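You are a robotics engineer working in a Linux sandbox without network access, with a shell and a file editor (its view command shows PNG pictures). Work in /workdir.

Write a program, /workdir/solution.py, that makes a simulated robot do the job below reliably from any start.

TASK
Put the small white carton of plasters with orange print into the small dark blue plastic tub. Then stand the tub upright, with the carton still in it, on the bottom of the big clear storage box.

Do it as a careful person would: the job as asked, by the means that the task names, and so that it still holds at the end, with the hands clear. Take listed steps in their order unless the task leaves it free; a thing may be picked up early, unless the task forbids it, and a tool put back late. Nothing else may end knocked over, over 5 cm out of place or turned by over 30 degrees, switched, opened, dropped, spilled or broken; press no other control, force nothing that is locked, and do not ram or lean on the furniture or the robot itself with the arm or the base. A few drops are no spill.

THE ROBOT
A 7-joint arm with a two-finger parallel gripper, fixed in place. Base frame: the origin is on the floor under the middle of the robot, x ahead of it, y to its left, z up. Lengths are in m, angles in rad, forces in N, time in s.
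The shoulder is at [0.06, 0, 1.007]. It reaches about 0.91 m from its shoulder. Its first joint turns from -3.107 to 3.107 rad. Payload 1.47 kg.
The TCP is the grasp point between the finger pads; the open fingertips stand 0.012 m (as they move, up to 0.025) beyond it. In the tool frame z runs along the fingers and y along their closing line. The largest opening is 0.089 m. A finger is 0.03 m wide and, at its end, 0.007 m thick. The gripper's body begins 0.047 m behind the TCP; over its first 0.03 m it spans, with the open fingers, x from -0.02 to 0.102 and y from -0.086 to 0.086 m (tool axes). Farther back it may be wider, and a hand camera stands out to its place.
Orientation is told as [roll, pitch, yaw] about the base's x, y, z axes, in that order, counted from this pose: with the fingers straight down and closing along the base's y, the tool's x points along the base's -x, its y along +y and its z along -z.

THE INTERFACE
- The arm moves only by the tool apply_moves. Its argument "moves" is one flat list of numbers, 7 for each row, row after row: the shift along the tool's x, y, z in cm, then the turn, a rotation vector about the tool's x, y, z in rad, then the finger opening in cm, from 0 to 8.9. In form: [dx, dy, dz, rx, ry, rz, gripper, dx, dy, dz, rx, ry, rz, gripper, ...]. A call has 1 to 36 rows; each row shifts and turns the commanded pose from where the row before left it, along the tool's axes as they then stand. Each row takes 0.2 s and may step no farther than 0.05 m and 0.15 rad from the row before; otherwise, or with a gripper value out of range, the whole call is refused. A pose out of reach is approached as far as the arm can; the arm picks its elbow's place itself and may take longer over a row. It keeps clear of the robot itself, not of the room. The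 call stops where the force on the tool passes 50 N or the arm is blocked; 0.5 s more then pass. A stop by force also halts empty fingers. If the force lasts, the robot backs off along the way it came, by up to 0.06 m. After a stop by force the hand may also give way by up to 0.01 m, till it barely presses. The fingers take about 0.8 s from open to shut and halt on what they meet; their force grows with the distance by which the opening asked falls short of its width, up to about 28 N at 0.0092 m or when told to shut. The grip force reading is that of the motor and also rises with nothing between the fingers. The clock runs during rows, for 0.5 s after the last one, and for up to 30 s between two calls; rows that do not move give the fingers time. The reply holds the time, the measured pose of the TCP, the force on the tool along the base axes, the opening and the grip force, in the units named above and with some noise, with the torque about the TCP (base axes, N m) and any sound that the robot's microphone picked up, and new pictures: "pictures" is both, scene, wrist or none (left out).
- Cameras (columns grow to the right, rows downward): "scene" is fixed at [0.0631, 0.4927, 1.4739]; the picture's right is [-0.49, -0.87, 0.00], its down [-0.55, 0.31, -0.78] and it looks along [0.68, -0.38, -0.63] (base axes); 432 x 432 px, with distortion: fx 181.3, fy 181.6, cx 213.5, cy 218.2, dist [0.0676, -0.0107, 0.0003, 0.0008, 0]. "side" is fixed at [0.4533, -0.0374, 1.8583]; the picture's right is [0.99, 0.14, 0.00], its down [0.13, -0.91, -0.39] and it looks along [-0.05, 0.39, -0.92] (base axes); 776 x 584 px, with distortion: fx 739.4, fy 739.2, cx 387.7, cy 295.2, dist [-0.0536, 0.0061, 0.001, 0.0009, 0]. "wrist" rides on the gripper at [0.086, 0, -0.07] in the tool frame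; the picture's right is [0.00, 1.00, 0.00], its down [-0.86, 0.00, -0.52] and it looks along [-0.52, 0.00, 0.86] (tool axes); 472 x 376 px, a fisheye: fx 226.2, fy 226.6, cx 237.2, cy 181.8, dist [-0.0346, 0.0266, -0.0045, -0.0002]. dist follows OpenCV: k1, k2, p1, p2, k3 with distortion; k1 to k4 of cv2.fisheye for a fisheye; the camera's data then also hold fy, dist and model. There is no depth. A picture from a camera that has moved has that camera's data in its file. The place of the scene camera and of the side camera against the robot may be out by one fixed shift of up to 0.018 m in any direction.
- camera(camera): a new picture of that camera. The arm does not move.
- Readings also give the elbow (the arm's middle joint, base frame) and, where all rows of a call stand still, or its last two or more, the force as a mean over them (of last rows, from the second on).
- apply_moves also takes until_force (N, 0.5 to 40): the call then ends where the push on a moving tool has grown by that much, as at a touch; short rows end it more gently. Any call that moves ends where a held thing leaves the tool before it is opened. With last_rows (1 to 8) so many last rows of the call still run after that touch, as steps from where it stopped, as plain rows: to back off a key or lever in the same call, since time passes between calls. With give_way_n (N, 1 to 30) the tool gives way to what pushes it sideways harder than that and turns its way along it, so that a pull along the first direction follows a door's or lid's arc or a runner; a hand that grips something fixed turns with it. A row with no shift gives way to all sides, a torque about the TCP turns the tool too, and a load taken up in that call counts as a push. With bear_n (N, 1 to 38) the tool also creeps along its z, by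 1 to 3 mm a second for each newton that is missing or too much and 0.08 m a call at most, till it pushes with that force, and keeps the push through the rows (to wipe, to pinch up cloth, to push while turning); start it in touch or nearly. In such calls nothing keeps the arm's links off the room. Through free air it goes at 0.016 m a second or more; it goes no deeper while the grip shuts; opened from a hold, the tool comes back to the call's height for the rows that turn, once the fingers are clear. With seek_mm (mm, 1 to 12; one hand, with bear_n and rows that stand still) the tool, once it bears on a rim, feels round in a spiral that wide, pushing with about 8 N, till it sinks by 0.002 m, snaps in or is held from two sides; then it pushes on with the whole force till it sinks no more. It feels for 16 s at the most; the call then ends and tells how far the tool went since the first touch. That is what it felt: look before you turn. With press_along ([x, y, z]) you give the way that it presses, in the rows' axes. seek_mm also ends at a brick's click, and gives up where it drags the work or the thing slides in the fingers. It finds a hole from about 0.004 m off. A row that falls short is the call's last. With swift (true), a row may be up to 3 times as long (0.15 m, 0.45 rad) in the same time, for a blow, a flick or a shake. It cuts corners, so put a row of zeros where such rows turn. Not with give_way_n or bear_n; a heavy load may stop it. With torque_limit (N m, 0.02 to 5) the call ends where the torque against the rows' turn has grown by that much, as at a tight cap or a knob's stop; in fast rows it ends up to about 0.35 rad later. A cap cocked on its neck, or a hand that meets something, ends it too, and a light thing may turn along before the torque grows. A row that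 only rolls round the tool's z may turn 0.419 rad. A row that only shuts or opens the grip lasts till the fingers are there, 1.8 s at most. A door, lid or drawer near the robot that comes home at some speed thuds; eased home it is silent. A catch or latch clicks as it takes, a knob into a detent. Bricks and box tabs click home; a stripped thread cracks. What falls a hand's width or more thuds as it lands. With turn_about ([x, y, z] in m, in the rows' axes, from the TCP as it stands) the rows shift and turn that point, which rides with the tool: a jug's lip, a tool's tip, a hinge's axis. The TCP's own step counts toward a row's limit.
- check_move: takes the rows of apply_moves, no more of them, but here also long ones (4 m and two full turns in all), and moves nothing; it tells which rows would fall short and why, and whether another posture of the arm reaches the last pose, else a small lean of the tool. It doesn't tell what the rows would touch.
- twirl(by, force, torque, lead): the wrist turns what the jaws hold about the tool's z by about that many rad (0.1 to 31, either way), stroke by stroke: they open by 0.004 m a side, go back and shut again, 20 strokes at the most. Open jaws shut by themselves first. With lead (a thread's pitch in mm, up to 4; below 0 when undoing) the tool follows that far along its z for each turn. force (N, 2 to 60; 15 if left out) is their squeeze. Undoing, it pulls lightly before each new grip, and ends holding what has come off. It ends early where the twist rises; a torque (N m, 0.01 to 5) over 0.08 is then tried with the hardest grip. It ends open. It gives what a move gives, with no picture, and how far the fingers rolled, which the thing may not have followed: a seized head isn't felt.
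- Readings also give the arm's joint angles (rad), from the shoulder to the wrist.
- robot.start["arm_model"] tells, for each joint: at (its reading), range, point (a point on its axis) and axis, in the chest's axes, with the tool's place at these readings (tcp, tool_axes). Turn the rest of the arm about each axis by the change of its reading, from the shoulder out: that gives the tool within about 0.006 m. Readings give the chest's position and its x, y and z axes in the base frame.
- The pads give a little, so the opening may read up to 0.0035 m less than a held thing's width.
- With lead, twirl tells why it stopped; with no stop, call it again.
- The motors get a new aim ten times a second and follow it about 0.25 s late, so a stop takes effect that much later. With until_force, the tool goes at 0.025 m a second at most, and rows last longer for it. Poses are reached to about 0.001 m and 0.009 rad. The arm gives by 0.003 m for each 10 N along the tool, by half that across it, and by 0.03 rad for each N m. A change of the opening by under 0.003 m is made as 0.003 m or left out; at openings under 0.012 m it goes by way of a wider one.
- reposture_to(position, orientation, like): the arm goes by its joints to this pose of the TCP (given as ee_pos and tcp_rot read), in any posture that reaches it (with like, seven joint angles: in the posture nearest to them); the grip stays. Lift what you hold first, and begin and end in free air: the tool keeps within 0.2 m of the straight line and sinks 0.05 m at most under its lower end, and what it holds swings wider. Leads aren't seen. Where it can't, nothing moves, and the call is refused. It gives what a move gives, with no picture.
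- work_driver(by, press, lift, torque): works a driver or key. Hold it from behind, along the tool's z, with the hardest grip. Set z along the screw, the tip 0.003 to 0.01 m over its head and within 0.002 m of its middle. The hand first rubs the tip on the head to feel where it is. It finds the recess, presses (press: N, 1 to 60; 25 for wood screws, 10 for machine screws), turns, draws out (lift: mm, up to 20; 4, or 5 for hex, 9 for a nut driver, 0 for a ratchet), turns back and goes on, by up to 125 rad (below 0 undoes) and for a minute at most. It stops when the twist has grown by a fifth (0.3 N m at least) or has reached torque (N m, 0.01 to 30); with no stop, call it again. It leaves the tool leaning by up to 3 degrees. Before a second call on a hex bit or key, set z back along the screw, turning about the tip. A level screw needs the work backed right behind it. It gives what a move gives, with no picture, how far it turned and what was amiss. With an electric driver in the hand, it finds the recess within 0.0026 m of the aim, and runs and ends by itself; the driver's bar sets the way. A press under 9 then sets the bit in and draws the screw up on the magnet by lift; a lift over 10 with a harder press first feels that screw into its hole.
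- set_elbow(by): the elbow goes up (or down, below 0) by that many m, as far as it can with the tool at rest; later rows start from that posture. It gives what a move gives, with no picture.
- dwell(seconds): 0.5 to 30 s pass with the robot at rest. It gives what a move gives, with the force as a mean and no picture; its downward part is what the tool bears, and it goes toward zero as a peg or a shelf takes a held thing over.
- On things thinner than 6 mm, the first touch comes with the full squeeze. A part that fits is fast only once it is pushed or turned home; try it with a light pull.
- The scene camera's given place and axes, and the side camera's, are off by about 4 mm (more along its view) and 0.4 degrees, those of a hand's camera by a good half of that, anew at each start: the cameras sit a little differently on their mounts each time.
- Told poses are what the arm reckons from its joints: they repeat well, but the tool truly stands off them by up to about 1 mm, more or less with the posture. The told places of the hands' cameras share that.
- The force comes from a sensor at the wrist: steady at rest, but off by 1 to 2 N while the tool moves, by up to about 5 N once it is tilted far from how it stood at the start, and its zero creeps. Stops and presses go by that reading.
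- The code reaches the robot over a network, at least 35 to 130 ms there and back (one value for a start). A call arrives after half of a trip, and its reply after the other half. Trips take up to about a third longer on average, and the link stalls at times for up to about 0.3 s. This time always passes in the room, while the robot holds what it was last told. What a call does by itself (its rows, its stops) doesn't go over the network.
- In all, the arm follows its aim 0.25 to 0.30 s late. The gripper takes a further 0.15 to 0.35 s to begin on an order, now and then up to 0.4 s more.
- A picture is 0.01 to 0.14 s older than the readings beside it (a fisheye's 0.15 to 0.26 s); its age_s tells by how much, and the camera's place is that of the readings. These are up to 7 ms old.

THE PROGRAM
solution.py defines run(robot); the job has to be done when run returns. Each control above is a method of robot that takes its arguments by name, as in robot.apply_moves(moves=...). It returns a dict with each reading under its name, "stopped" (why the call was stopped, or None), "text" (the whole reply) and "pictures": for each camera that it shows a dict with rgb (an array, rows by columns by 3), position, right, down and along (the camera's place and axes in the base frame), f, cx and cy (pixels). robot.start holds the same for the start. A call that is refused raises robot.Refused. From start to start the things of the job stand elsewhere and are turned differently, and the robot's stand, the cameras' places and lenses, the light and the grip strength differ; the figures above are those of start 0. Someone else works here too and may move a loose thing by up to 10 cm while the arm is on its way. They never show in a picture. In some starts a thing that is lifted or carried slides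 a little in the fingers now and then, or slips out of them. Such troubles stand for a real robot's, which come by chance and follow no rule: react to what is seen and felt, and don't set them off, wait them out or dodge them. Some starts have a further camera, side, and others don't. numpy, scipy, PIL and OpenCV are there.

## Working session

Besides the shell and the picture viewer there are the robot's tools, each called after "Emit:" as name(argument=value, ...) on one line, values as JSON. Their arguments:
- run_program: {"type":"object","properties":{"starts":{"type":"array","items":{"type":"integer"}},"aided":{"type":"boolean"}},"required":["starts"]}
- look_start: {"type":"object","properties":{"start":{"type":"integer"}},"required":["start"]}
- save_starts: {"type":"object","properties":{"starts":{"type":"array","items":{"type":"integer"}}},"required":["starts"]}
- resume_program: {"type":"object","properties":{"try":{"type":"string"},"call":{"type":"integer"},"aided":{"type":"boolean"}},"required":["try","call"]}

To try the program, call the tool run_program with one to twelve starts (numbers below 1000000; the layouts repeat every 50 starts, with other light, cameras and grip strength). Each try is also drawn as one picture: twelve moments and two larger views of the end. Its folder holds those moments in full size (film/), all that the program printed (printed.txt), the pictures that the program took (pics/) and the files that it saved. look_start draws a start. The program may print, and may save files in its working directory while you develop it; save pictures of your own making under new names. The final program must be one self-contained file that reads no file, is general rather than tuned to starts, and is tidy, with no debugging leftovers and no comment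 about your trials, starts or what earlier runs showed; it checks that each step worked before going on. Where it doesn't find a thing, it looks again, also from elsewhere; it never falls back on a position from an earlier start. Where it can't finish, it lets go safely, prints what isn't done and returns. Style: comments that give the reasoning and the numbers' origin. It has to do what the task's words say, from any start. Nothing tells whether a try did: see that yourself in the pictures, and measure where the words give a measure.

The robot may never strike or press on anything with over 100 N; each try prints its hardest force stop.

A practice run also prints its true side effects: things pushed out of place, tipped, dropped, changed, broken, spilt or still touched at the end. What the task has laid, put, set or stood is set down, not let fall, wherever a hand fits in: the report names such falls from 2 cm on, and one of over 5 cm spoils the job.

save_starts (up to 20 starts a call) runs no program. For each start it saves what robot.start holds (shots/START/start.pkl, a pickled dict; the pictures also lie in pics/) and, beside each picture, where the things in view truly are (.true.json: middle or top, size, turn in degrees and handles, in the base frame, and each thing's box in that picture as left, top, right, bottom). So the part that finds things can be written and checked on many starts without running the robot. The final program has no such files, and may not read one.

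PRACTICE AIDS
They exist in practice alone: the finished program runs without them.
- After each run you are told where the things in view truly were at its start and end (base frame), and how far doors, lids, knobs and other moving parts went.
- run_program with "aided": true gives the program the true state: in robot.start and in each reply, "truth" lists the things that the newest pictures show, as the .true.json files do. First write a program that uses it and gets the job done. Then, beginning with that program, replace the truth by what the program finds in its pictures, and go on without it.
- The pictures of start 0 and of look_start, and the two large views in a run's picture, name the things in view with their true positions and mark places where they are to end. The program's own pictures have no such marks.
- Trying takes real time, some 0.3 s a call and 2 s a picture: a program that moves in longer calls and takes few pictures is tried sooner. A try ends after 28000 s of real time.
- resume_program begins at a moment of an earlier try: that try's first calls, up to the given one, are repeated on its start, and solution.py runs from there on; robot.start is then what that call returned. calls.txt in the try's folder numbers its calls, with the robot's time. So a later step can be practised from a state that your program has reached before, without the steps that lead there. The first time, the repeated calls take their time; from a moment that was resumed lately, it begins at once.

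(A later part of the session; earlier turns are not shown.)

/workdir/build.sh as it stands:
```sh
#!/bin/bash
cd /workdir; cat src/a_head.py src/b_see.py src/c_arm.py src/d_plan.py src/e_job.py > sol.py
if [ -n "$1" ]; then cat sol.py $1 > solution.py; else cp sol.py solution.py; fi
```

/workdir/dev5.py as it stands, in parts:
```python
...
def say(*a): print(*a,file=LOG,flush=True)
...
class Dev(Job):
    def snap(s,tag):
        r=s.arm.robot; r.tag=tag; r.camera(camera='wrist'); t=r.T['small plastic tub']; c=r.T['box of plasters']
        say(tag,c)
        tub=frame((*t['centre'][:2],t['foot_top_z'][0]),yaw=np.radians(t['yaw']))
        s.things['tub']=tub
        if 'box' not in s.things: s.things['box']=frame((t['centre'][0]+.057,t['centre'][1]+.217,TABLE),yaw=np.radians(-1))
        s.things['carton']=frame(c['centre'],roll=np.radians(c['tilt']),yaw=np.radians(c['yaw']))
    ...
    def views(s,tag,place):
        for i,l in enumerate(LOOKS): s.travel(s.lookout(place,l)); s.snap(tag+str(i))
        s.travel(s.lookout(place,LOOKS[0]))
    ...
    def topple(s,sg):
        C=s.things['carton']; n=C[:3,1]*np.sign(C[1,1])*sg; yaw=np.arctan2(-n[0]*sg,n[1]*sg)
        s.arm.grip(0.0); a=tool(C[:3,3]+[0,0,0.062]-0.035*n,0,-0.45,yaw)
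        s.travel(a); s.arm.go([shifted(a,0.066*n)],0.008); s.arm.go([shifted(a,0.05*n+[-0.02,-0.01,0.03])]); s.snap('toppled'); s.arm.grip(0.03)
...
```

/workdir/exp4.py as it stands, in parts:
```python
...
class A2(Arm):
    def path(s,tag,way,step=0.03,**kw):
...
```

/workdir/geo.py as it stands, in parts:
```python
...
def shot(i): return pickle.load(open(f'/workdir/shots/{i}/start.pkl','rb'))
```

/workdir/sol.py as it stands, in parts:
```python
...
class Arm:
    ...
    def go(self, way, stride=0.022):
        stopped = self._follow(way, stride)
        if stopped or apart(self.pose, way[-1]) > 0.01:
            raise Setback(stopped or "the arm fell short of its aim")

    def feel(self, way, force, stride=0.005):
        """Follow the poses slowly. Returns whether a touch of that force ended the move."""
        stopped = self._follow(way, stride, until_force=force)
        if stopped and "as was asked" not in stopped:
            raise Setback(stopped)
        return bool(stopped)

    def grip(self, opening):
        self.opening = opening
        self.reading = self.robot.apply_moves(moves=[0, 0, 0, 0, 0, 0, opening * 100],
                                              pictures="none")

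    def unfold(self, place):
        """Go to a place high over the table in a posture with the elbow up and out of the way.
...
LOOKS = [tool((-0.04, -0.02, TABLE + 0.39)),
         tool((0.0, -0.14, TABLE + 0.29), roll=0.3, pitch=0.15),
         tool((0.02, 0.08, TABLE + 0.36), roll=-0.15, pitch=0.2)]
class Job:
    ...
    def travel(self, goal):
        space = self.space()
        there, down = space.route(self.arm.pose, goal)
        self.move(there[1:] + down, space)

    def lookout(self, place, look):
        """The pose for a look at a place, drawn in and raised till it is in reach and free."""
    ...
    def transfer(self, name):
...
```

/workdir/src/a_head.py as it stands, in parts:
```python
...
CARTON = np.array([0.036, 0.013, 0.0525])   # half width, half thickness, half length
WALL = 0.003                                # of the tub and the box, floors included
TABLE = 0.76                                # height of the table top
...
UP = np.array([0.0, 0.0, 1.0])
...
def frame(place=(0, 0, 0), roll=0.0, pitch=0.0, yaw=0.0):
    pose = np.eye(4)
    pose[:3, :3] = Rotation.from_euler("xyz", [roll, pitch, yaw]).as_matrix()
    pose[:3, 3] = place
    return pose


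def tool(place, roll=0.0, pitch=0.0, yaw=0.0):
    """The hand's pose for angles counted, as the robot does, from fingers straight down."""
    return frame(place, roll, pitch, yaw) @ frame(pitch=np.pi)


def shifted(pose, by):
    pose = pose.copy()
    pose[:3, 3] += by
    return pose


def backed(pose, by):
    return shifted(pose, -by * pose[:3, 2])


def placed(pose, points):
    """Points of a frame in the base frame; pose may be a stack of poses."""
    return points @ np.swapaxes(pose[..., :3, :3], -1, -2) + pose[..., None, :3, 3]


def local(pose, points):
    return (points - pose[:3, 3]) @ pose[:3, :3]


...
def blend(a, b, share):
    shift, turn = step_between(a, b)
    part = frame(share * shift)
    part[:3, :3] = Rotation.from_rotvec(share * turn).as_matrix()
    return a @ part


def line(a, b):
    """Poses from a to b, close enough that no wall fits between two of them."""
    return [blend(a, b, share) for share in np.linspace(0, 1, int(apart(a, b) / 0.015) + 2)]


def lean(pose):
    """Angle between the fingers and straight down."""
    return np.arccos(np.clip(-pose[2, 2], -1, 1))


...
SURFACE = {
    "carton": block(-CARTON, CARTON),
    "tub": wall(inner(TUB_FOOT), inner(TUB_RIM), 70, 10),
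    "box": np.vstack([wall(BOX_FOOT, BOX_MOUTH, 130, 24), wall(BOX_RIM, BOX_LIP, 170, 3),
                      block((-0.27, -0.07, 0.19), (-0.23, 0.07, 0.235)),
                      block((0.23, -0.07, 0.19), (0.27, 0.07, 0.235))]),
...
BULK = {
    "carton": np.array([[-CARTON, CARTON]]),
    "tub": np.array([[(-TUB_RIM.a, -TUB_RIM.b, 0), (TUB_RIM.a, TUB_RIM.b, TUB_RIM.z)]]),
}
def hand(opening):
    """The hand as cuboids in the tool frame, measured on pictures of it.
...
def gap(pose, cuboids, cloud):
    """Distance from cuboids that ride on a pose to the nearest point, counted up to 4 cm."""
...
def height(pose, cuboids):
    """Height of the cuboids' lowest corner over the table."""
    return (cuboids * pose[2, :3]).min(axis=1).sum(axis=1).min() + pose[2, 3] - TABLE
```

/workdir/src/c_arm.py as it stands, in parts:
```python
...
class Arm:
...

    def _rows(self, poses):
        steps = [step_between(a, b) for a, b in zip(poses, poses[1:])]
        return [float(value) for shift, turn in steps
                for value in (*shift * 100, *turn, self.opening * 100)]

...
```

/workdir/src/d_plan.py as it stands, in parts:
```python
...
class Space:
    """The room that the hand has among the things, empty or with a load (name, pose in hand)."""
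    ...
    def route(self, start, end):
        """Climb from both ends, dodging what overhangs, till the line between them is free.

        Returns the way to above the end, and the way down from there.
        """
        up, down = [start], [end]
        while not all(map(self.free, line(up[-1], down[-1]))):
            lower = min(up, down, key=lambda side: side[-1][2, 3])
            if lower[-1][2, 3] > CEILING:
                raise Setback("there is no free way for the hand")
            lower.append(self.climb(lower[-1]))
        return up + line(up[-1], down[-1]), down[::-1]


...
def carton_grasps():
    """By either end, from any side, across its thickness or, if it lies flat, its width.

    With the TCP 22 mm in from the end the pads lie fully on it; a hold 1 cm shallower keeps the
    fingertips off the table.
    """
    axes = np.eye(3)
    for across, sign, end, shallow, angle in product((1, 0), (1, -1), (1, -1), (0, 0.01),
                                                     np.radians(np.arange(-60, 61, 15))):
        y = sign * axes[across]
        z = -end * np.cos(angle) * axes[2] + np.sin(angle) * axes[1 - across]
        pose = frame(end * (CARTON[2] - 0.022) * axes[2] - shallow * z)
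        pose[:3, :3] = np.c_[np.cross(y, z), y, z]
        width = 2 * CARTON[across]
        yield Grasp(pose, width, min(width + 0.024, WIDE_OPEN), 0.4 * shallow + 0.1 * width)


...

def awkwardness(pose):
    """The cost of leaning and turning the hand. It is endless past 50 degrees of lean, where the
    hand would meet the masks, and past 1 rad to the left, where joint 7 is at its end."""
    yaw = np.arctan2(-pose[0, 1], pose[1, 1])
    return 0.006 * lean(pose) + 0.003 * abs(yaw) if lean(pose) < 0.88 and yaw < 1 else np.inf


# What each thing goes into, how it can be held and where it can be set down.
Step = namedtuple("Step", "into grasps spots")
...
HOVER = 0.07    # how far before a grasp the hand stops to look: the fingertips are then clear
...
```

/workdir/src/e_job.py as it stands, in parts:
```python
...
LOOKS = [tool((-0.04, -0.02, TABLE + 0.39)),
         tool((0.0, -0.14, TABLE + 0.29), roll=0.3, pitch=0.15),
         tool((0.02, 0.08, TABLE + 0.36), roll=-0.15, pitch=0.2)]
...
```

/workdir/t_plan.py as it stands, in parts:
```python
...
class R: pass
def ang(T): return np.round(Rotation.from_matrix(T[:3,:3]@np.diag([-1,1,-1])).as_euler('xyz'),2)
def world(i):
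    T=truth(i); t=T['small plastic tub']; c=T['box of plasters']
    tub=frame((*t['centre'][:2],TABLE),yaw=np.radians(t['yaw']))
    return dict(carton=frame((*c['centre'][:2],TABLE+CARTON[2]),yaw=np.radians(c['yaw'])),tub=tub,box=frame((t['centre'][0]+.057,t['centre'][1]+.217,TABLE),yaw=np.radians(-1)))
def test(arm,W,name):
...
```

View /workdir/v/a.png

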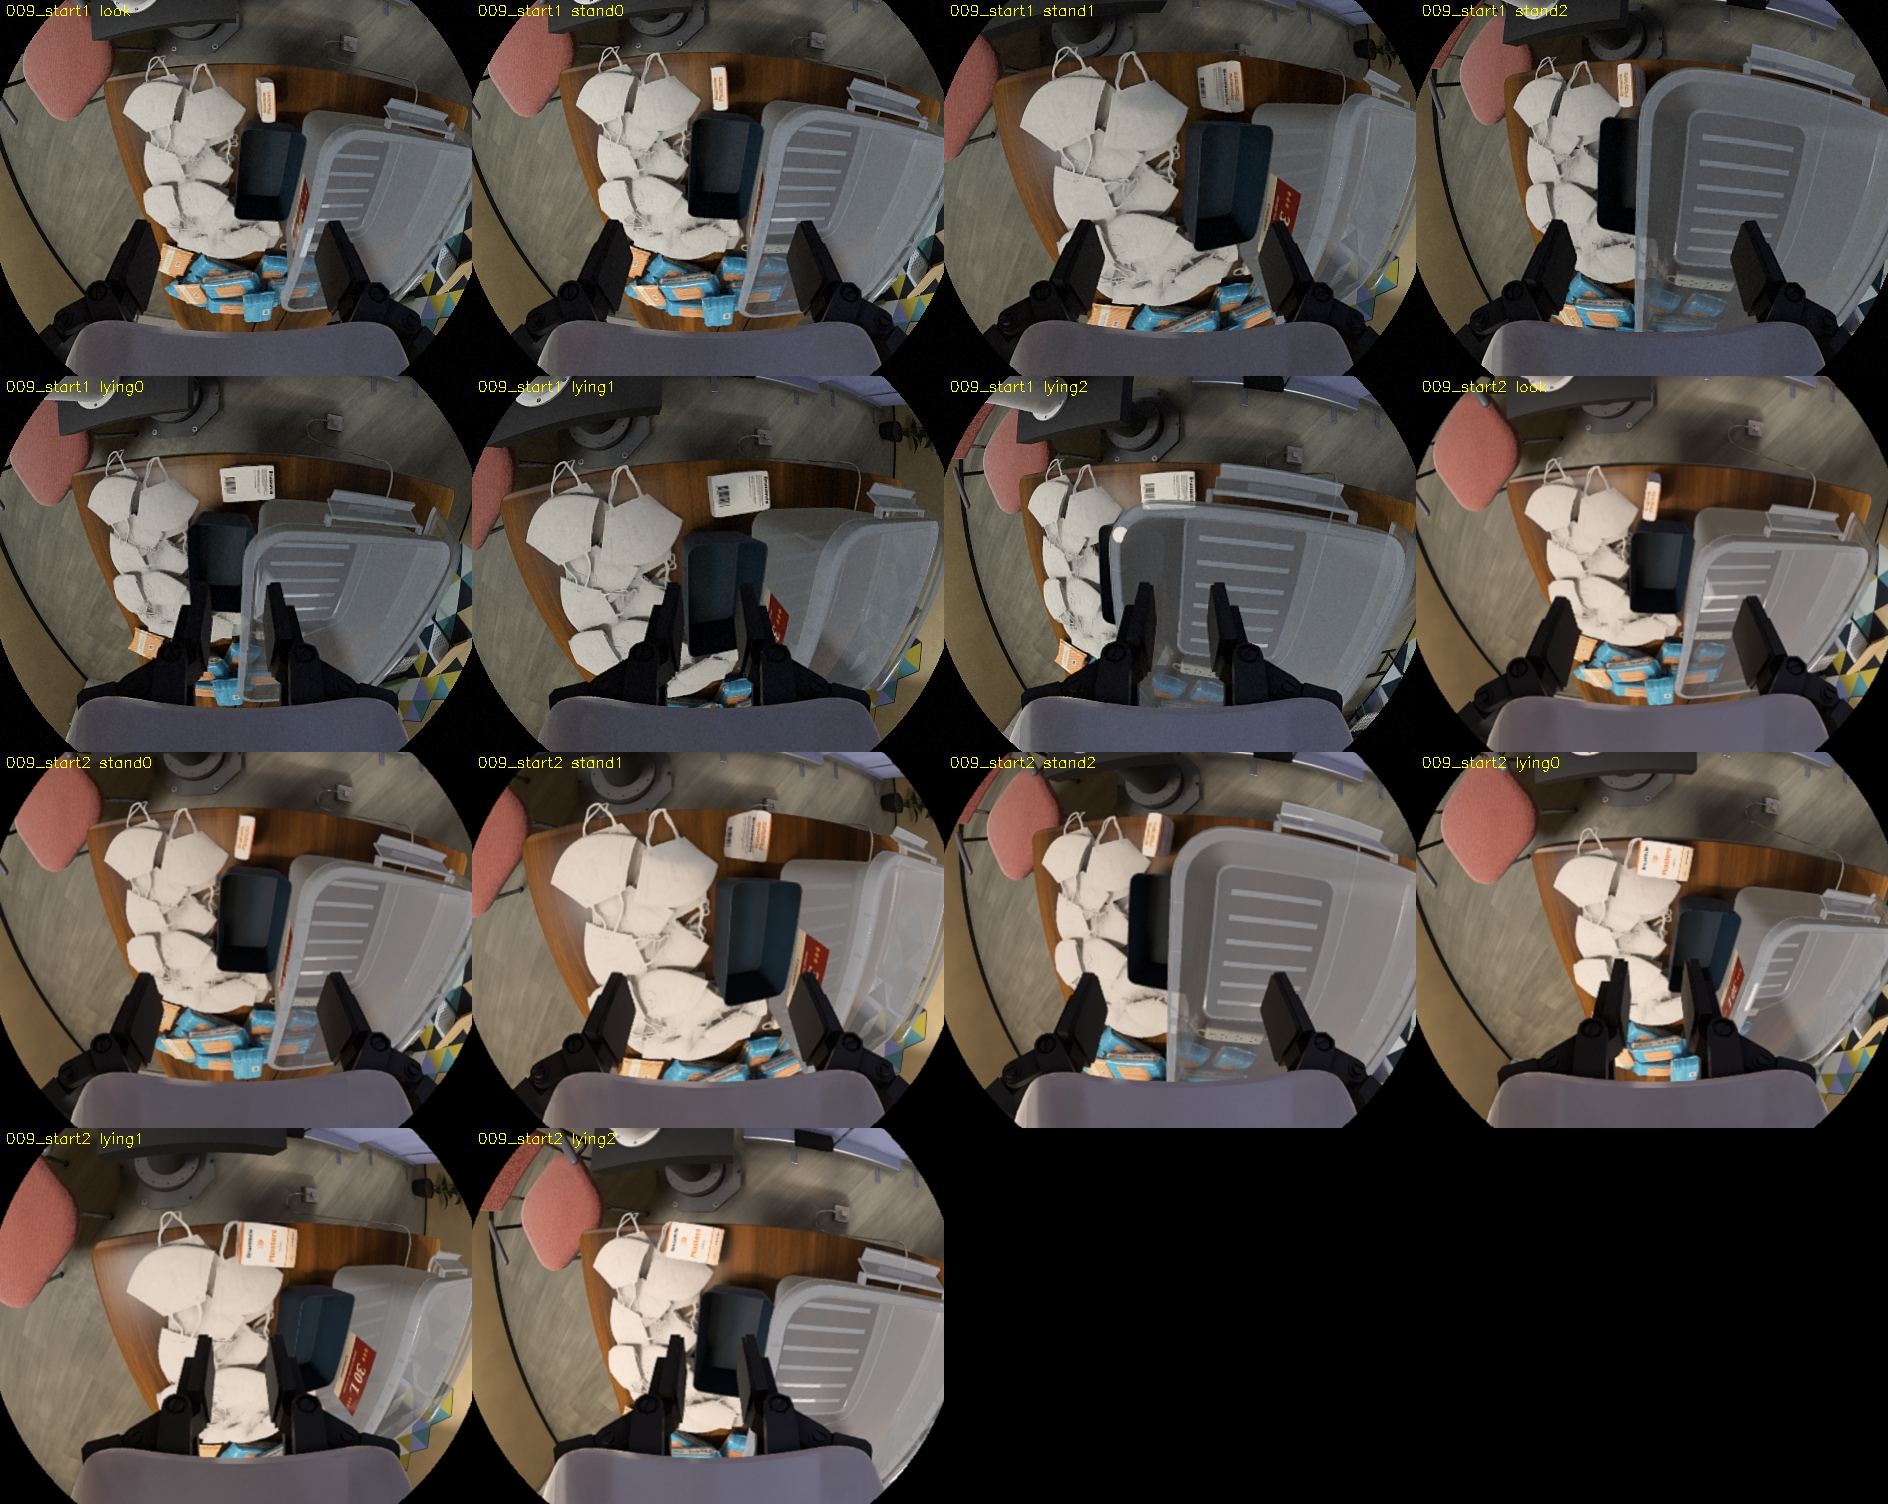

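```bash
cd /workdir && cat > v/t3.py <<'E'
import sys; sys.path.insert(0,'/workdir')
from t_plan import *
for i,c,yaw in((1,[0.322,0.338,0.773],-175),(2,[0.355,0.15,0.777],172)):
    r=R(); r.start=shot(i); arm=Arm(r); W=world(i); W['carton']=frame(c,np.pi/2,0,np.radians(yaw))
    print(i)
    for g in carton_grasps():
        pose=W['carton']@g.pose
        if g.width<0.05 or awkwardness(pose)==np.inf: continue
        o=Space(arm,{k:W[k] for k in('tub','box')},g.opening)
        if lean(pose)>0.4: print(ang(pose),np.round(g.pose[:3,3],3),'h %.0f room %.0f own %.0f'%(1000*height(pose,hand(g.width)),1000*min(map(o.room,line(pose,backed(pose,HOVER)))),1000*gap(g.pose,o.hand,SURFACE['carton'])))
W=world(1); box=placed(W['box'],SURFACE['box']); tub=placed(W['tub'],SURFACE['tub'])
H=hand(0.082)
for p in(-0.78,0.78,-0.6):
  for back in(0,0.01):
    out=[]
    for x,y,yaw in product(np.linspace(-0.08,0.08,17),np.linspace(-0.024,0.024,7),np.arange(-3.1,3.1,0.1)):
        spot=frame((x,y,WALL+CARTON[2]),yaw=yaw+np.pi/2); c=gap(spot,BULK['carton'],SURFACE['tub'])
        if c<0.006: continue
        T=backed(W['tub']@frame((x,y,WALL+2*CARTON[2]-0.022),yaw=yaw)@tool((0,0,0),0,p,0),back)
        a=gap(T,H,tub)
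        if a<0: continue
        b=gap(T,H,box); out.append((min(a,b,c),x,y,yaw,c,a,b))
    out.sort(reverse=True); print(p,back); print(np.round(out[:4],3))
E
python v/t3.py
```

```text
1
[ 0.   -0.52 -1.48] [0.   0.   0.03] h -10 room -46 own 8
[-0.   -0.79 -1.48] [0.   0.   0.03] h -26 room -54 own 8
[ 0.   -0.52 -1.48] [0.    0.009 0.036] h -1 room -44 own 8
[-0.   -0.79 -1.48] [0.    0.007 0.038] h -19 room -53 own 8
[ 0.    0.52 -1.48] [-0.    0.   -0.03] h -10 room -14 own 8
[-0.    0.79 -1.48] [-0.    0.   -0.03] h -10 room -13 own 8
[ 0.    0.52 -1.48] [-0.     0.009 -0.036] h -1 room -13 own 8
[-0.    0.79 -1.48] [-0.     0.007 -0.038] h -3 room -12 own 8
2
[ 0.   -0.52 -1.71] [0.   0.   0.03] h -6 room -49 own 8
[ 0.   -0.79 -1.71] [0.   0.   0.03] h -22 room -53 own 8
[ 0.   -0.52 -1.71] [0.    0.009 0.036] h 3 room -42 own 8
[ 0.   -0.79 -1.71] [0.    0.007 0.038] h -15 room -53 own 8
[ 0.    0.52 -1.71] [-0.    0.   -0.03] h -6 room 25 own 8
[-0.    0.79 -1.71] [-0.    0.   -0.03] h -6 room 25 own 8
[ 0.    0.52 -1.71] [-0.     0.009 -0.036] h 3 room 25 own 8
[-0.    0.79 -1.71] [-0.     0.007 -0.038] h 1 room 25 own 8
-0.78 0
[[ 0.01   0.01  -0.016  1.6    0.02   0.01   0.04 ]
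 [ 0.01   0.02  -0.016  1.6    0.02   0.01   0.04 ]
 [ 0.01  -0.02  -0.016  1.6    0.02   0.01   0.04 ]
 [ 0.01  -0.01  -0.016  1.6    0.02   0.01   0.04 ]]
-0.78 0.01
[[ 0.016  0.02  -0.008  1.6    0.028  0.016  0.04 ]
 [ 0.016  0.01  -0.008  1.6    0.028  0.016  0.04 ]
 [ 0.016 -0.02  -0.008  1.6    0.028  0.016  0.04 ]
 [ 0.016 -0.01  -0.008  1.6    0.028  0.016  0.04 ]]
0.78 0
[[ 0.01   0.02  -0.016 -1.6    0.02   0.01   0.021]
 [ 0.01   0.01  -0.016 -1.6    0.02   0.01   0.021]
 [ 0.01   0.    -0.016 -1.6    0.02   0.01   0.02 ]
 [ 0.01  -0.01  -0.016 -1.6    0.02   0.01   0.02 ]]
0.78 0.01
[[ 0.016  0.02  -0.008 -1.6    0.028  0.016  0.017]
 [ 0.016  0.01  -0.008 -1.6    0.028  0.016  0.017]
 [ 0.016  0.    -0.008 -1.6    0.028  0.016  0.016]
 [ 0.015 -0.01  -0.008 -1.6    0.028  0.016  0.015]]
-0.6 0
[[ 0.015  0.02  -0.016  1.6    0.02   0.015  0.04 ]
 [ 0.015 -0.02  -0.016  1.6    0.02   0.015  0.04 ]
 [ 0.015  0.01  -0.016  1.6    0.02   0.015  0.04 ]
 [ 0.015 -0.01  -0.016  1.6    0.02   0.015  0.04 ]]
-0.6 0.01
[[ 0.022  0.01  -0.008  1.6    0.028  0.022  0.04 ]
 [ 0.022  0.02  -0.008  1.6    0.028  0.022  0.04 ]
 [ 0.022  0.    -0.008  1.6    0.028  0.022  0.04 ]
 [ 0.022 -0.02  -0.008  1.6    0.028  0.022  0.04 ]]
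```

```bash
cd /workdir/src && python - <<'E'
s=open('c_arm.py').read()
s=s.replace('''    def _rows(self, poses):''','''    def swing(self, a, b):
        """Poses from a to b, the other way round if the short way passes the end of joint 7.

        That end is where the camera lies right under the forearm, or 0.5 rad further with the
        elbow's help. The forearm comes from about 0.3 m over the shoulder.
        """
        way = line(a, b)
        x, y, _ = np.transpose([local(pose, self.shoulder + 0.3 * UP) for pose in way])
        if np.abs(np.diff((0.5 - np.arctan2(y, x)) % (2 * np.pi))).max() < np.pi:
            return way
        halfway = blend(a, b, 0.5) @ frame(yaw=np.pi)
        return line(a, halfway) + line(halfway, b)

    def _rows(self, poses):''')
open('c_arm.py','w').write(s)
s=open('d_plan.py').read()
s=s.replace("while not all(map(self.free, line(up[-1], down[-1]))):","while not all(map(self.free, across := self.arm.swing(up[-1], down[-1]))):")
s=s.replace("return up + line(up[-1], down[-1]), down[::-1]","return up[:-1] + across, down[::-1]")
a=s.index('def awkwardness('); b=s.index('# What each thing goes into')
s=s[:a]+'''def awkwardness(pose):
    """The cost of leaning and turning the hand; past 50 degrees it would meet the masks."""
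    yaw = np.arctan2(-pose[0, 1], pose[1, 1])
    return 0.006 * lean(pose) + 0.003 * abs(yaw) if lean(pose) < 0.88 else np.inf


'''+s[b:]
s=s.replace("(1, -1), (1, -1), (0, 0.01),\n","(1, -1), (1, -1), (0, 0.016),\n").replace("a hold 1 cm shallower","a hold 16 mm shallower")
open('d_plan.py','w').write(s)
s=open('e_job.py').read()
s=s.replace("tool((0.0, -0.14, TABLE + 0.29), roll=0.3, pitch=0.15)","tool((0.0, -0.14, TABLE + 0.29), roll=0.3, pitch=0.15, yaw=-0.25)")
open('e_job.py','w').write(s)
E
cd ..; ./build.sh; cat > v/t4.py <<'E'
import sys; sys.path.insert(0,'/workdir')
from t_plan import *
for i,c,yaw in((1,[0.322,0.338,0.773],-175),(1,[0.295,0.338,0.773],-175),(2,[0.355,0.15,0.777],172)):
    r=R(); r.start=shot(i); arm=Arm(r); W=world(i); W['carton']=frame(c,np.pi/2,0,np.radians(yaw))
    W=test(arm,W,'carton')
    if W: test(arm,W,'tub')
E
python v/t4.py; python t_plan.py | grep carton
```

```text
carton NO PLAN 0
carton NO PLAN 0
carton 3 0 w 0.072 at [-0.     0.011 -0.042] [-0.    0.79 -1.71] spot [0.04 0.  ] [ 0.   -0.79  1.2 ] room up 25 down 12 top [0.202 0.098 0.194] [-0.02  -0.01   0.125] t 0.5 0.8
tub 24 0 w 0.003 at [-0.05  -0.058  0.077] [ 0.09 -0.   -0.07] spot [0.    0.015] [ 0.09  0.   -0.02] room up 11 down 25 top [0.05  0.205 0.279] [-0.005 -0.01   0.275] t 3.8 0.5
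carton 21 0 w 0.026 at [0.008 0.    0.044] [ 0.   -0.52 -0.05] spot [0.04 0.  ] [ 0.   -0.52  1.5 ] room up 25 down 14 top [ 0.237 -0.037  0.266] [ 0.    -0.02   0.262] t 3.5 1.4
carton 20 0 w 0.026 at [0.008 0.    0.044] [ 0.   -0.52  0.09] spot [0.04 0.  ] [ 0.   -0.52  1.5 ] room up 20 down 14 top [ 0.206 -0.02   0.265] [ 0.    -0.02   0.262] t 3.6 2.1
carton 20 0 w 0.026 at [0.008 0.    0.044] [-0.   -0.52 -0.14] spot [0.04 0.  ] [ 0.   -0.52  1.5 ] room up 25 down 14 top [ 0.217 -0.017  0.253] [ 0.   -0.02  0.25] t 4.0 1.3
carton 15 0 w 0.026 at [0.008 0.    0.044] [ 0.   -0.52  0.52] spot [0.04 0.  ] [ 0.   -0.52  1.5 ] room up 25 down 14 top [ 0.224 -0.02   0.266] [ 0.    -0.02   0.262] t 3.1 1.5
carton 18 0 w 0.026 at [0.008 0.    0.044] [-0.    0.52 -0.63] spot [ 0.04  -0.008] [-0.    0.52 -0.37] room up 25 down 9 top [ 0.208 -0.022  0.128] [ 0.005 -0.025  0.125] t 3.1 0.4
carton 20 0 w 0.026 at [0.008 0.    0.044] [ 0.   -0.52 -0.05] spot [0.04 0.  ] [ 0.   -0.52  1.5 ] room up 25 down 14 top [ 0.241 -0.031  0.266] [ 0.    -0.02   0.262] t 3.0 1.4
```

```bash
cd /workdir && python - <<'E'
s=open('src/d_plan.py').read()
a=s.index('def awkwardness('); b=s.index('# What each thing goes into')
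s=s[:a]+'''def awkwardness(pose):
    """The cost of leaning and turning the hand. Past 50 degrees of lean it would meet the masks,
    and more than 1 rad to the left it gets only the long way round."""
    yaw = 1 - (1 - np.arctan2(-pose[0, 1], pose[1, 1])) % (2 * np.pi)
    return 0.006 * lean(pose) + 0.004 * abs(yaw) if lean(pose) < 0.88 else np.inf


'''+s[b:]
s=s.replace("0.4 * shallow","0.8 * shallow")
open('src/d_plan.py','w').write(s)
E
./build.sh; python t_plan.py | grep carton; cat > dev5b.py <<'E'
def dev(j):
    j.arm.unfold((0.34,0.22,1.17)); j.snap('look')
    mid=lambda:(j.things['carton'][:3,3]+j.things['tub'][:3,3])/2
    j.views('stand',mid())
    j.arm.grip(0.038)
    T=j.things['tub']@frame((0.04,-0.016,WALL+CARTON[2]),yaw=0.15)@tool((0,0,CARTON[2]-0.022),0,-0.26,0)
    j.travel(T); say('room',gap(T,hand(0.038),placed(j.things['box'],SURFACE['box'])),gap(T,hand(0.038),placed(j.things['tub'],SURFACE['tub'])))
    j.arm.feel([shifted(T,(0,0.025,0))],1.5,0.001); say('TOUCH',j.arm.pose[:3,3]-T[:3,3]); j.arm.go([T])
    j.arm.go([shifted(T,(0,-0.016,0))],0.003); j.arm.go([T]); r=j.arm.robot; j.travel(j.lookout(mid(),LOOKS[0])); old=j.things['tub'].copy(); j.snap('x'); say('TUB MOVED',j.things['tub'][:3,3]-old[:3,3],r.T['small plastic tub']['yaw'])
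    j.topple(-1)
    j.views('lying',j.things['carton'][:3,3]+[0.03,0,0])
    j.transfer('carton')
    j.views('in',j.things['tub'][:3,3])
    j.transfer('tub')
    j.views('end',j.things['tub'][:3,3])
E
cat dev5.py dev5b.py > dev.py; ./build.sh dev.py
```

```text
carton 20 0 w 0.026 at [0.   0.   0.03] [-0.   -0.26 -0.05] spot [ 0.04  -0.016] [ 0.   -0.26  0.08] room up 25 down 6 top [ 0.222 -0.053  0.154] [ 0.005 -0.03   0.15 ] t 6.3 1.0
carton 20 0 w 0.026 at [0.   0.   0.03] [-0.   -0.26  0.09] spot [ 0.04  -0.016] [ 0.   -0.26  0.08] room up 20 down 6 top [ 0.191 -0.037  0.153] [ 0.005 -0.03   0.15 ] t 5.6 0.9
carton 20 0 w 0.026 at [0.   0.   0.03] [ 0.   -0.26 -0.14] spot [ 0.04  -0.016] [ 0.   -0.26  0.08] room up 25 down 6 top [ 0.202 -0.033  0.153] [ 0.005 -0.03   0.15 ] t 3.1 0.4
carton 15 0 w 0.026 at [0.   0.   0.03] [ 0.   -0.26  0.52] spot [ 0.04  -0.016] [ 0.   -0.26  0.08] room up 25 down 6 top [ 0.211 -0.04   0.141] [ 0.005 -0.03   0.137] t 3.2 0.5
carton 18 0 w 0.026 at [0.008 0.    0.044] [-0.    0.52 -0.63] spot [ 0.04  -0.008] [-0.    0.52 -0.37] room up 25 down 9 top [ 0.208 -0.022  0.128] [ 0.005 -0.025  0.125] t 2.9 0.4
carton 18 0 w 0.026 at [0.   0.   0.03] [-0.   -0.26 -0.05] spot [ 0.04  -0.016] [ 0.   -0.26  0.08] room up 25 down 6 top [ 0.227 -0.046  0.154] [ 0.005 -0.03   0.15 ] t 3.1 0.5
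```

Emit:
run_program(starts=[2,12], aided=true)

```text
start 2: the program ran to its end; ended at 179 s after 68 calls; force stops 0; side effects: tub is still touched; picture: runs/010_start2/film.png
truly, at the start (base frame, m): box of plasters middle [0.367, 0.217, 0.812], turned 172.0 degrees; small plastic tub middle [0.54, 0.232, 0.805], turned -4.0 degrees; storage box top [0.597, 0.449, 0.764], turned -1.0 degrees; left box latch middle [0.35, 0.452, 0.972], turned to 150.1 degrees (shut 0.0, open 150.0)
truly, at the end (base frame, m): box of plasters middle [0.632, 0.46, 1.094], turned -10.0 degrees; small plastic tub middle [0.593, 0.457, 1.084], turned -1.0 degrees; storage box top [0.597, 0.449, 0.764], turned -1.0 degrees; left box latch middle [0.35, 0.452, 0.972], turned to 150.1 degrees (shut 0.0, open 150.0); storage box middle [0.597, 0.449, 0.882], turned -1.0 degrees; right box latch middle [0.837, 0.446, 0.968], turned to 176.0 degrees (shut 0.0, open 150.0); storage box lid middle [0.601, 0.703, 0.907], turned -1.0 degrees; face mask middle [0.73, 0.199, 0.787], its own corners [[0.787, 0.152, 0.78], [0.725, 0.283, 0.804], [0.643, 0.167, 0.787], [0.78, 0.143, 0.782]], 100% lying open; face mask middle [0.737, 0.22, 0.802], its own corners [[0.666, 0.251, 0.8], [0.747, 0.135, 0.811], [0.826, 0.253, 0.789], [0.69, 0.276, 0.803]], 100% lying open; power strip switch middle [0.818, 0.346, 0.787], turned to -12.0 degrees (shut -12.0, open 12.0); face mask middle [0.704, 0.197, 0.762], its own corners [[0.649, 0.143, 0.761], [0.671, 0.279, 0.765], [0.798, 0.19, 0.762], [0.68, 0.122, 0.761]], 100% lying open; face mask middle [0.778, 0.212, 0.776], its own corners [[0.788, 0.142, 0.781], [0.693, 0.232, 0.788], [0.836, 0.284, 0.761], [0.811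, 0.143, 0.779]], 100% lying open; face mask middle [0.792, 0.219, 0.768], its own corners [[0.864, 0.204, 0.761], [0.768, 0.301, 0.766], [0.712, 0.17, 0.781], [0.851, 0.171, 0.765]], 100% lying open; face mask middle [0.679, 0.15, 0.767], its own corners [[0.633, 0.088, 0.767], [0.768, 0.138, 0.765], [0.649, 0.238, 0.766], [0.615, 0.102, 0.77]], 100% lying open; power strip middle [0.823, 0.406, 0.773], turned -5.0 degrees; face mask middle [0.703, 0.162, 0.794], its own corners [[0.702, 0.235, 0.799], [0.619, 0.138, 0.797], [0.768, 0.093, 0.793], [0.724, 0.235, 0.796]], 100% lying open
truly, parts that move: left box latch turns from 0 (shut) to 150 (open) degrees: 150.1 at the start, 150.1 to 150.1 on the way, 150.1 at the end; right box latch turns from 0 (shut) to 150 (open) degrees: 176 at the start, 176 to 176 on the way, 176 at the end; power strip switch turns from -12 (shut) to 12 (open) degrees: -12 at the start, -12 to -12 on the way, -12 at the end
  File "solution.py", line 560, in transfer
    there, down = space.route(self.arm.pose, origin)
                  ~~~~~~~~~~~^^^^^^^^^^^^^^^^^^^^^^^
  File "solution.py", line 329, in route
    raise Setback("there is no free way for the hand")
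<run_path>.Setback: there is no free way for the hand

start 12: the program ran to its end; ended at 75 s after 34 calls; force stops 0; side effects: plaster box on the floor; picture: runs/010_start12/film.png
truly, at the start (base frame, m): box of plasters middle [0.312, 0.221, 0.812], turned -36.0 degrees; small plastic tub middle [0.49, 0.232, 0.805], turned -4.0 degrees; storage box top [0.547, 0.449, 0.764], turned -1.0 degrees; left box latch middle [0.3, 0.452, 0.972], turned to 150.1 degrees (shut 0.0, open 150.0); face mask middle [0.339, 0.106, 0.774], its own corners [[0.264, 0.105, 0.761], [0.379, 0.18, 0.772], [0.408, 0.041, 0.788], [0.274, 0.08, 0.764]], 100% lying open; face mask middle [0.421, 0.12, 0.772], its own corners [[0.485, 0.16, 0.762], [0.352, 0.172, 0.761], [0.404, 0.026, 0.772], [0.491, 0.142, 0.782]], 100% lying open; storage box middle [0.547, 0.449, 0.882], turned -1.0 degrees; face mask middle [0.477, 0.077, 0.771], its own corners [[0.404, 0.068, 0.767], [0.52, 0.152, 0.779], [0.543, 0.011, 0.766], [0.41, 0.044, 0.767]], 100% lying open; face mask middle [0.448, 0.093, 0.763], its own corners [[0.451, 0.169, 0.761], [0.531, 0.064, 0.761], [0.38, 0.026, 0.766], [0.422, 0.166, 0.761]], 100% lying open; face mask middle [0.408, 0.015, 0.775], its own corners [[0.347, -0.019, 0.771], [0.484, -0.027, 0.768], [0.43, 0.105, 0.786], [0.331, 0.013, 0.772]], 100% lying open; face mask middle [0.507, 0.071, 0.765], its own corners [[0.486, -0.001, 0.764], [0.59, 0.089, 0.765], [0.463, 0.155, 0.762], [0.461, 0.013, 0.766]], 100% lying open; face mask middle [0.377, -0.007, 0.782], its own corners [[0.46, -0.016, 0.782], [0.353, -0.091, 0.779], [0.308, 0.058, 0.779], [0.443, 0.027, 0.785]], 100% lying open; face mask middle [0.306, 0.003, 0.761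], its own corners [[0.243, -0.021, 0.751], [0.362, -0.065, 0.765], [0.341, 0.089, 0.764], [0.237, 0.009, 0.734]], 100% lying open; face mask middle [0.615, 0.07, 0.796], its own corners [[0.693, 0.043, 0.794], [0.574, -0.004, 0.781], [0.56, 0.149, 0.807], [0.685, 0.078, 0.797]], 100% lying open; face mask middle [0.495, 0.021, 0.78], its own corners [[0.488, 0.089, 0.778], [0.569, -0.023, 0.778], [0.427, -0.043, 0.774], [0.468, 0.09, 0.782]], 100% lying open; face mask middle [0.653, 0.162, 0.794], its own corners [[0.652, 0.235, 0.799], [0.569, 0.138, 0.797], [0.718, 0.093, 0.793], [0.674, 0.235, 0.796]], 100% lying open
truly, at the end (base frame, m): box of plasters middle [0.335, 0.071, 0.013], turned -140.0 degrees; small plastic tub middle [0.491, 0.228, 0.805], turned -6.0 degrees; storage box top [0.548, 0.449, 0.764], turned -1.0 degrees; face mask middle [0.377, -0.007, 0.782], its own corners [[0.46, -0.016, 0.782], [0.353, -0.091, 0.779], [0.308, 0.058, 0.779], [0.443, 0.027, 0.785]], 100% lying open; face mask middle [0.339, 0.106, 0.774], its own corners [[0.264, 0.104, 0.761], [0.379, 0.18, 0.772], [0.408, 0.041, 0.788], [0.274, 0.08, 0.765]], 100% lying open; face mask middle [0.306, 0.003, 0.761], its own corners [[0.243, -0.021, 0.751], [0.362, -0.065, 0.765], [0.341, 0.089, 0.764], [0.237, 0.009, 0.734]], 100% lying open; face mask middle [0.421, 0.12, 0.772], its own corners [[0.485, 0.16, 0.762], [0.352, 0.172, 0.761], [0.404, 0.026, 0.772], [0.491, 0.142, 0.782]], 100% lying open; face mask middle [0.408, 0.015, 0.775], its own corners [[0.347, -0.019, 0.771], [0.484, -0.027, 0.768], [0.43, 0.105, 0.786], [0.331, 0.013, 0.772]], 100% lying open; face mask middle [0.448, 0.093, 0.763], its own corners [[0.451, 0.169, 0.761], [0.531, 0.064, 0.761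], [0.38, 0.026, 0.766], [0.422, 0.166, 0.761]], 100% lying open; face mask middle [0.495, 0.021, 0.78], its own corners [[0.488, 0.089, 0.778], [0.569, -0.023, 0.778], [0.427, -0.043, 0.774], [0.468, 0.09, 0.782]], 100% lying open; face mask middle [0.477, 0.077, 0.771], its own corners [[0.404, 0.068, 0.767], [0.52, 0.152, 0.779], [0.543, 0.011, 0.766], [0.41, 0.044, 0.767]], 100% lying open; face mask middle [0.507, 0.071, 0.765], its own corners [[0.486, -0.001, 0.764], [0.59, 0.089, 0.765], [0.463, 0.155, 0.762], [0.461, 0.013, 0.766]], 100% lying open; face mask middle [0.615, 0.07, 0.796], its own corners [[0.693, 0.043, 0.794], [0.574, -0.004, 0.781], [0.56, 0.149, 0.807], [0.685, 0.078, 0.797]], 100% lying open; left box latch middle [0.301, 0.453, 0.972], turned to 150.1 degrees (shut 0.0, open 150.0); face mask middle [0.529, 0.024, 0.776], its own corners [[0.463, 0.058, 0.786], [0.516, -0.061, 0.761], [0.62, 0.051, 0.786], [0.473, 0.079, 0.782]], 100% lying open
truly, parts that move: left box latch turns from 0 (shut) to 150 (open) degrees: 150.1 at the start, 150.1 to 150.1 on the way, 150.1 at the end; right box latch turns from 0 (shut) to 150 (open) degrees: 176 at the start, 176 to 176 on the way, 176 at the end
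spot[:2,3],3),ang(s.things[STEPS[name].into]@spot@g.pose),'t %.1f'%(time.time()-t)); return g,spot
                          ~~~~~~~~~~^^^^^^^^
  File "solution.py", line 500, in choose
    raise Setback(f"there is no room to take the {name}")
<run_path>.Setback: there is no room to take the carton
```

```bash
cd /workdir && grep -A3 "^room\|TUB" runs/010_start12/log.txt | cut -c1-150; grep -v "^stand\|^lying\|^in[012]" runs/010_start2/log.txt | sed -n '8,70p' | cut -c1-165
```

```text
room 0.007324051864045944 0.006987132618910479
   apply_moves 29 1.5 30.2 [0.5287, 0.2295, 0.8463] [0.005, -0.26, 0.075] [-0.1, -0.4, 0.0] 0.0384 q7 -2.765 stopped in row 21: the force on the tool 
TOUCH [-8.64584305e-05  1.62512838e-02  3.00000000e-04]
   apply_moves 4  31.6 [0.5295, 0.2132, 0.8468] [-0.005, -0.258, 0.086] [-0.2, 0.3, 0.2] 0.0384 q7 -2.794  
--
TUB MOVED [ 0.001 -0.004  0.   ] -6.0
   apply_moves 1  47.4 [0.3603, 0.2059, 1.1496] [0.003, -0.005, 0.004] [-0.3, 0.1, 0.0] 0.0 q7 -2.398  
   apply_moves 13  50.9 [0.3026, 0.219, 0.9493] [-0.005, -0.447, -0.626] [0.0, 0.0, 0.0] 0.0 q7 -1.272  
   apply_moves 21 6.0 55.7 [0.332, 0.249, 0.8741] [0.002, -0.456, -0.628] [-0.6, -0.2, -0.3] 0.0 q7 -1.131  
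   apply_moves 1  16.1 [0.4132, 0.2047, 1.1503] [0.002, 0.002, 0.002] [0.1, 0.0, 0.1] 0.038 q7 -2.51  
   apply_moves 15  20.2 [0.5594, 0.1723, 0.9593] [-0.007, -0.262, 0.08] [-0.3, 0.2, 0.6] 0.038 q7 -2.826  
   apply_moves 29 6.0 26.7 [0.5785, 0.2142, 0.846] [0.002, -0.263, 0.08] [-0.4, 0.1, 0.5] 0.038 q7 -2.93  
room 0.007324051864045944 0.006987132618910479
   apply_moves 28 1.5 31.3 [0.5791, 0.2299, 0.8457] [0.005, -0.257, 0.079] [0.0, -0.2, 0.3] 0.038 q7 -2.906 stopped in row 20: the force on the tool 
TOUCH [ 0.00031354  0.01665128 -0.0003    ]
   apply_moves 4  32.8 [0.5791, 0.2128, 0.8464] [0.005, -0.257, 0.079] [-0.2, 0.2, 0.5] 0.038 q7 -2.936  
   apply_moves 9  35.2 [0.5785, 0.1983, 0.8461] [-0.007, -0.262, 0.082] [-0.2, 0.3, 0.7] 0.038 q7 -2.943  
   apply_moves 4  36.7 [0.5785, 0.2131, 0.8462] [0.002, -0.265, 0.08] [-0.3, 0.1, 0.5] 0.038 q7 -2.92  
   apply_moves 29 6.0 43.6 [0.5694, 0.183, 0.959] [0.002, -0.265, 0.078] [-0.3, 0.2, 0.5] 0.038 q7 -2.838  
   apply_moves 15  47.3 [0.4137, 0.2047, 1.1496] [-0.002, 0.0, 0.007] [0.2, 0.0, 0.2] 0.038 q7 -2.536  
x {'name': 'box of plasters', 'centre': [0.367, 0.217, 0.812], 'size': [0.072, 0.026, 0.105], 'yaw': 172.0, 'tilt': 0, 'foot_top_z': [0.76, 0.865]}
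TUB MOVED [ 0.001 -0.004  0.   ] -6.0
   apply_moves 1  48.9 [0.4139, 0.2045, 1.1497] [-0.002, 0.0, 0.007] [0.4, 0.0, 0.3] 0.0 q7 -2.536  
   apply_moves 13  52.4 [0.3462, 0.2265, 0.9491] [0.0, -0.445, -0.138] [-0.3, 0.6, 0.6] 0.0 q7 -1.777  
   apply_moves 20 6.0 57.0 [0.3722, 0.2524, 0.8751] [-0.002, -0.454, -0.147] [-0.6, 0.5, 0.6] 0.0 q7 -1.585  
   apply_moves 12  60.1 [0.3624, 0.1858, 0.8735] [0.002, -0.445, -0.14] [-0.7, 0.6, 0.8] 0.0 q7 -1.703  
   apply_moves 5  61.8 [0.3449, 0.1919, 0.9044] [0.002, -0.455, -0.139] [-0.6, 0.4, 0.6] 0.0 q7 -1.744  
toppled {'name': 'box of plasters', 'centre': [0.356, 0.15, 0.777], 'size': [0.072, 0.026, 0.105], 'yaw': 173.0, 'tilt': 89, 'foot_top_z': [0.76, 0.794]}
   apply_moves 1  63.4 [0.3453, 0.193, 0.9041] [0.002, -0.454, -0.14] [-0.8, 0.4, 0.5] 0.03 q7 -1.742  
   apply_moves 15  67.1 [0.3467, 0.1301, 1.1504] [0.0, 0.0, 0.005] [0.1, 0.1, 0.4] 0.03 q7 -2.463  
   apply_moves 11  70.1 [0.3849, 0.0091, 1.0498] [0.3, 0.15, -0.255] [1.0, -0.4, 0.5] 0.03 q7 -2.578  
   apply_moves 14  73.7 [0.4058, 0.2304, 1.12] [-0.146, 0.201, 0.004] [0.2, -0.1, 0.0] 0.03 q7 -2.583  
   apply_moves 9  76.3 [0.3457, 0.1297, 1.1501] [-0.009, -0.002, 0.0] [0.4, 0.1, 0.3] 0.03 q7 -2.384  
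  check every row is in reach
CHOSE carton 0.072 [-0.     0.011 -0.042] [ 0.    0.8  -1.69] [0.04 0.  ] [ 0.   -0.79  1.32] t 4.3
   apply_moves 1  80.9 [0.3458, 0.13, 1.1502] [-0.009, 0.0, 0.0] [0.4, 0.0, 0.2] 0.0888 q7 -2.386  
   apply_moves 20  85.7 [0.3439, 0.0602, 0.8476] [-0.005, 0.806, -1.7] [1.5, -0.7, 0.9] 0.0888 q7 -1.901  
   apply_moves 6 6.0 87.5 [0.3457, 0.0576, 0.8367] [-0.003, 0.806, -1.7] [1.8, -0.8, 1.3] 0.0888 q7 -1.937  
near_carton {'name': 'box of plasters', 'centre': [0.356, 0.15, 0.777], 'size': [0.072, 0.026, 0.105], 'yaw': 173.0, 'tilt': 89, 'foot_top_z': [0.76, 0.794]}
   apply_moves 18 6.0 91.9 [0.3507, 0.1076, 0.7878] [0.009, 0.805, -1.682] [1.7, -1.0, 1.4] 0.0888 q7 -2.019  
   apply_moves 1  93.4 [0.3507, 0.1076, 0.7881] [0.009, 0.805, -1.681] [1.6, -1.1, 2.2] 0.072 q7 -2.019  
   apply_moves 14 6.0 98.5 [0.3501, 0.1084, 0.8384] [0.01, 0.803, -1.681] [1.8, -0.9, 0.9] 0.072 q7 -1.861  
   apply_moves 36  106.4 [0.5574, 0.2087, 0.9807] [-0.154, -0.777, 1.548] [1.6, -0.9, 0.9] 0.072 q7 1.182  
   apply_moves 3  107.7 [0.5685, 0.2138, 0.9814] [0.003, -0.784, 1.32] [1.5, -0.9, 0.8] 0.072 q7 1.353  
near_tub {'name': 'box of plasters', 'centre': [0.573, 0.227, 0.933], 'size': [0.072, 0.026, 0.105], 'yaw': -12.0, 'tilt': 2, 'foot_top_z': [0.879, 0.987]}
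   apply_moves 23 6.0 113.3 [0.568, 0.2174, 0.8817] [0.005, -0.783, 1.311] [1.4, -0.8, 1.0] 0.072 q7 1.079  
   apply_moves 25 2.5 116.8 [0.5756, 0.215, 0.8651] [-0.009, -0.789, 1.321] [1.7, -1.2, 2.0] 0.072 q7 1.019 stopped in row 14: the force on the tool 
   apply_moves 1  118.2 [0.5754, 0.2152, 0.865] [-0.009, -0.789, 1.321] [1.6, -1.0, 1.1] 0.0836 q7 1.019  
   apply_moves 14 6.0 122.3 [0.5751, 0.2152, 0.9144] [-0.009, -0.789, 1.321] [1.6, -0.9, 0.9] 0.0836 q7 1.154  
   apply_moves 36  130.3 [0.5264, 0.2109, 1.0971] [0.028, 0.325, -1.66] [1.2, -0.4, 0.3] 0.0836 q7 -1.241  
   apply_moves 17  134.4 [0.5011, 0.2086, 1.1506] [-0.005, -0.003, -0.003] [0.4, 0.2, 0.3] 0.0836 q7 -2.714  
   apply_moves 11  137.4 [0.5409, 0.0882, 1.0496] [0.302, 0.15, -0.251] [1.2, -0.3, 0.5] 0.0836 q7 -2.936  
   apply_moves 13  140.8 [0.5108, 0.2776, 1.12] [-0.152, 0.202, -0.001] [0.4, 0.2, 0.1] 0.0836 q7 -2.665  
   apply_moves 7  143.0 [0.5007, 0.2072, 1.1498] [-0.002, 0.002, 0.004] [0.3, 0.3, 0.1] 0.0836 q7 -2.721  
  check every row is in reach
CHOSE tub 0.003 [-0.05  -0.058  0.077] [ 0.09  0.   -0.1 ] [0.    0.015] [ 0.09  0.   -0.02] t 12.0
   apply_moves 1  153.6 [0.5008, 0.2077, 1.1495] [0.002, 0.0, 0.003] [0.4, 0.2, 0.2] 0.0352 q7 -2.723  
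   apply_moves 15  157.5 [0.4848, 0.1692, 0.9071] [0.089, 0.003, -0.11] [0.5, -0.1, 0.4] 0.0352 q7 -2.754  
near_tub {'name': 'box of plasters', 'centre': [0.58, 0.228, 0.815], 'size': [0.072, 0.026, 0.105], 'yaw': -15.0, 'tilt': 0, 'foot_top_z': [0.763, 0.868]}
   apply_moves 18 6.0 161.9 [0.4851, 0.1746, 0.8364] [0.089, 0.002, -0.102] [0.8, 0.1, 0.3] 0.0352 q7 -2.845  
   apply_moves 1  163.6 [0.4851, 0.1746, 0.8366] [0.089, 0.002, -0.102] [0.4, 0.0, 0.4] 0.0028 q7 -2.843  
   apply_moves 15 6.0 168.2 [0.4696, 0.1547, 0.8873] [0.087, 0.005, -0.101] [0.5, 0.1, -1.1] 0.0028 q7 -2.779  
   apply_moves 6  170.0 [0.4703, 0.1453, 0.9369] [0.091, -0.003, -0.101] [0.5, 0.0, -1.3] 0.0028 q7 -2.751  
   apply_moves 12 6.0 173.1 [0.4595, 0.1298, 0.9734] [0.087, 0.0, -0.101] [0.4, 0.1, -1.1] 0.0028 q7 -2.735  
   apply_moves 23  178.5 [0.5423, 0.3964, 1.1162] [0.087, 0.0, -0.016] [0.8, 0.3, -1.1] 0.0028 q7 -2.51  
near_box {'name': 'box of plasters', 'centre': [0.632, 0.46, 1.094], 'size': [0.072, 0.026, 0.105], 'yaw': -10.0, 'tilt': 0, 'foot_top_z': [1.042, 1.147]}
Traceback (most recent call last):
  File "solution.py", line 556, in transfer
    self.set_down(self.bring(name, grasp, spot))
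                  ~~~~~~~~~~^^^^^^^^^^^^^^^^^^^
  File "solution.py", line 533, in bring
    return space.route(self.arm.pose, self.things[into] @ spot @ grasp.pose)[1]
```

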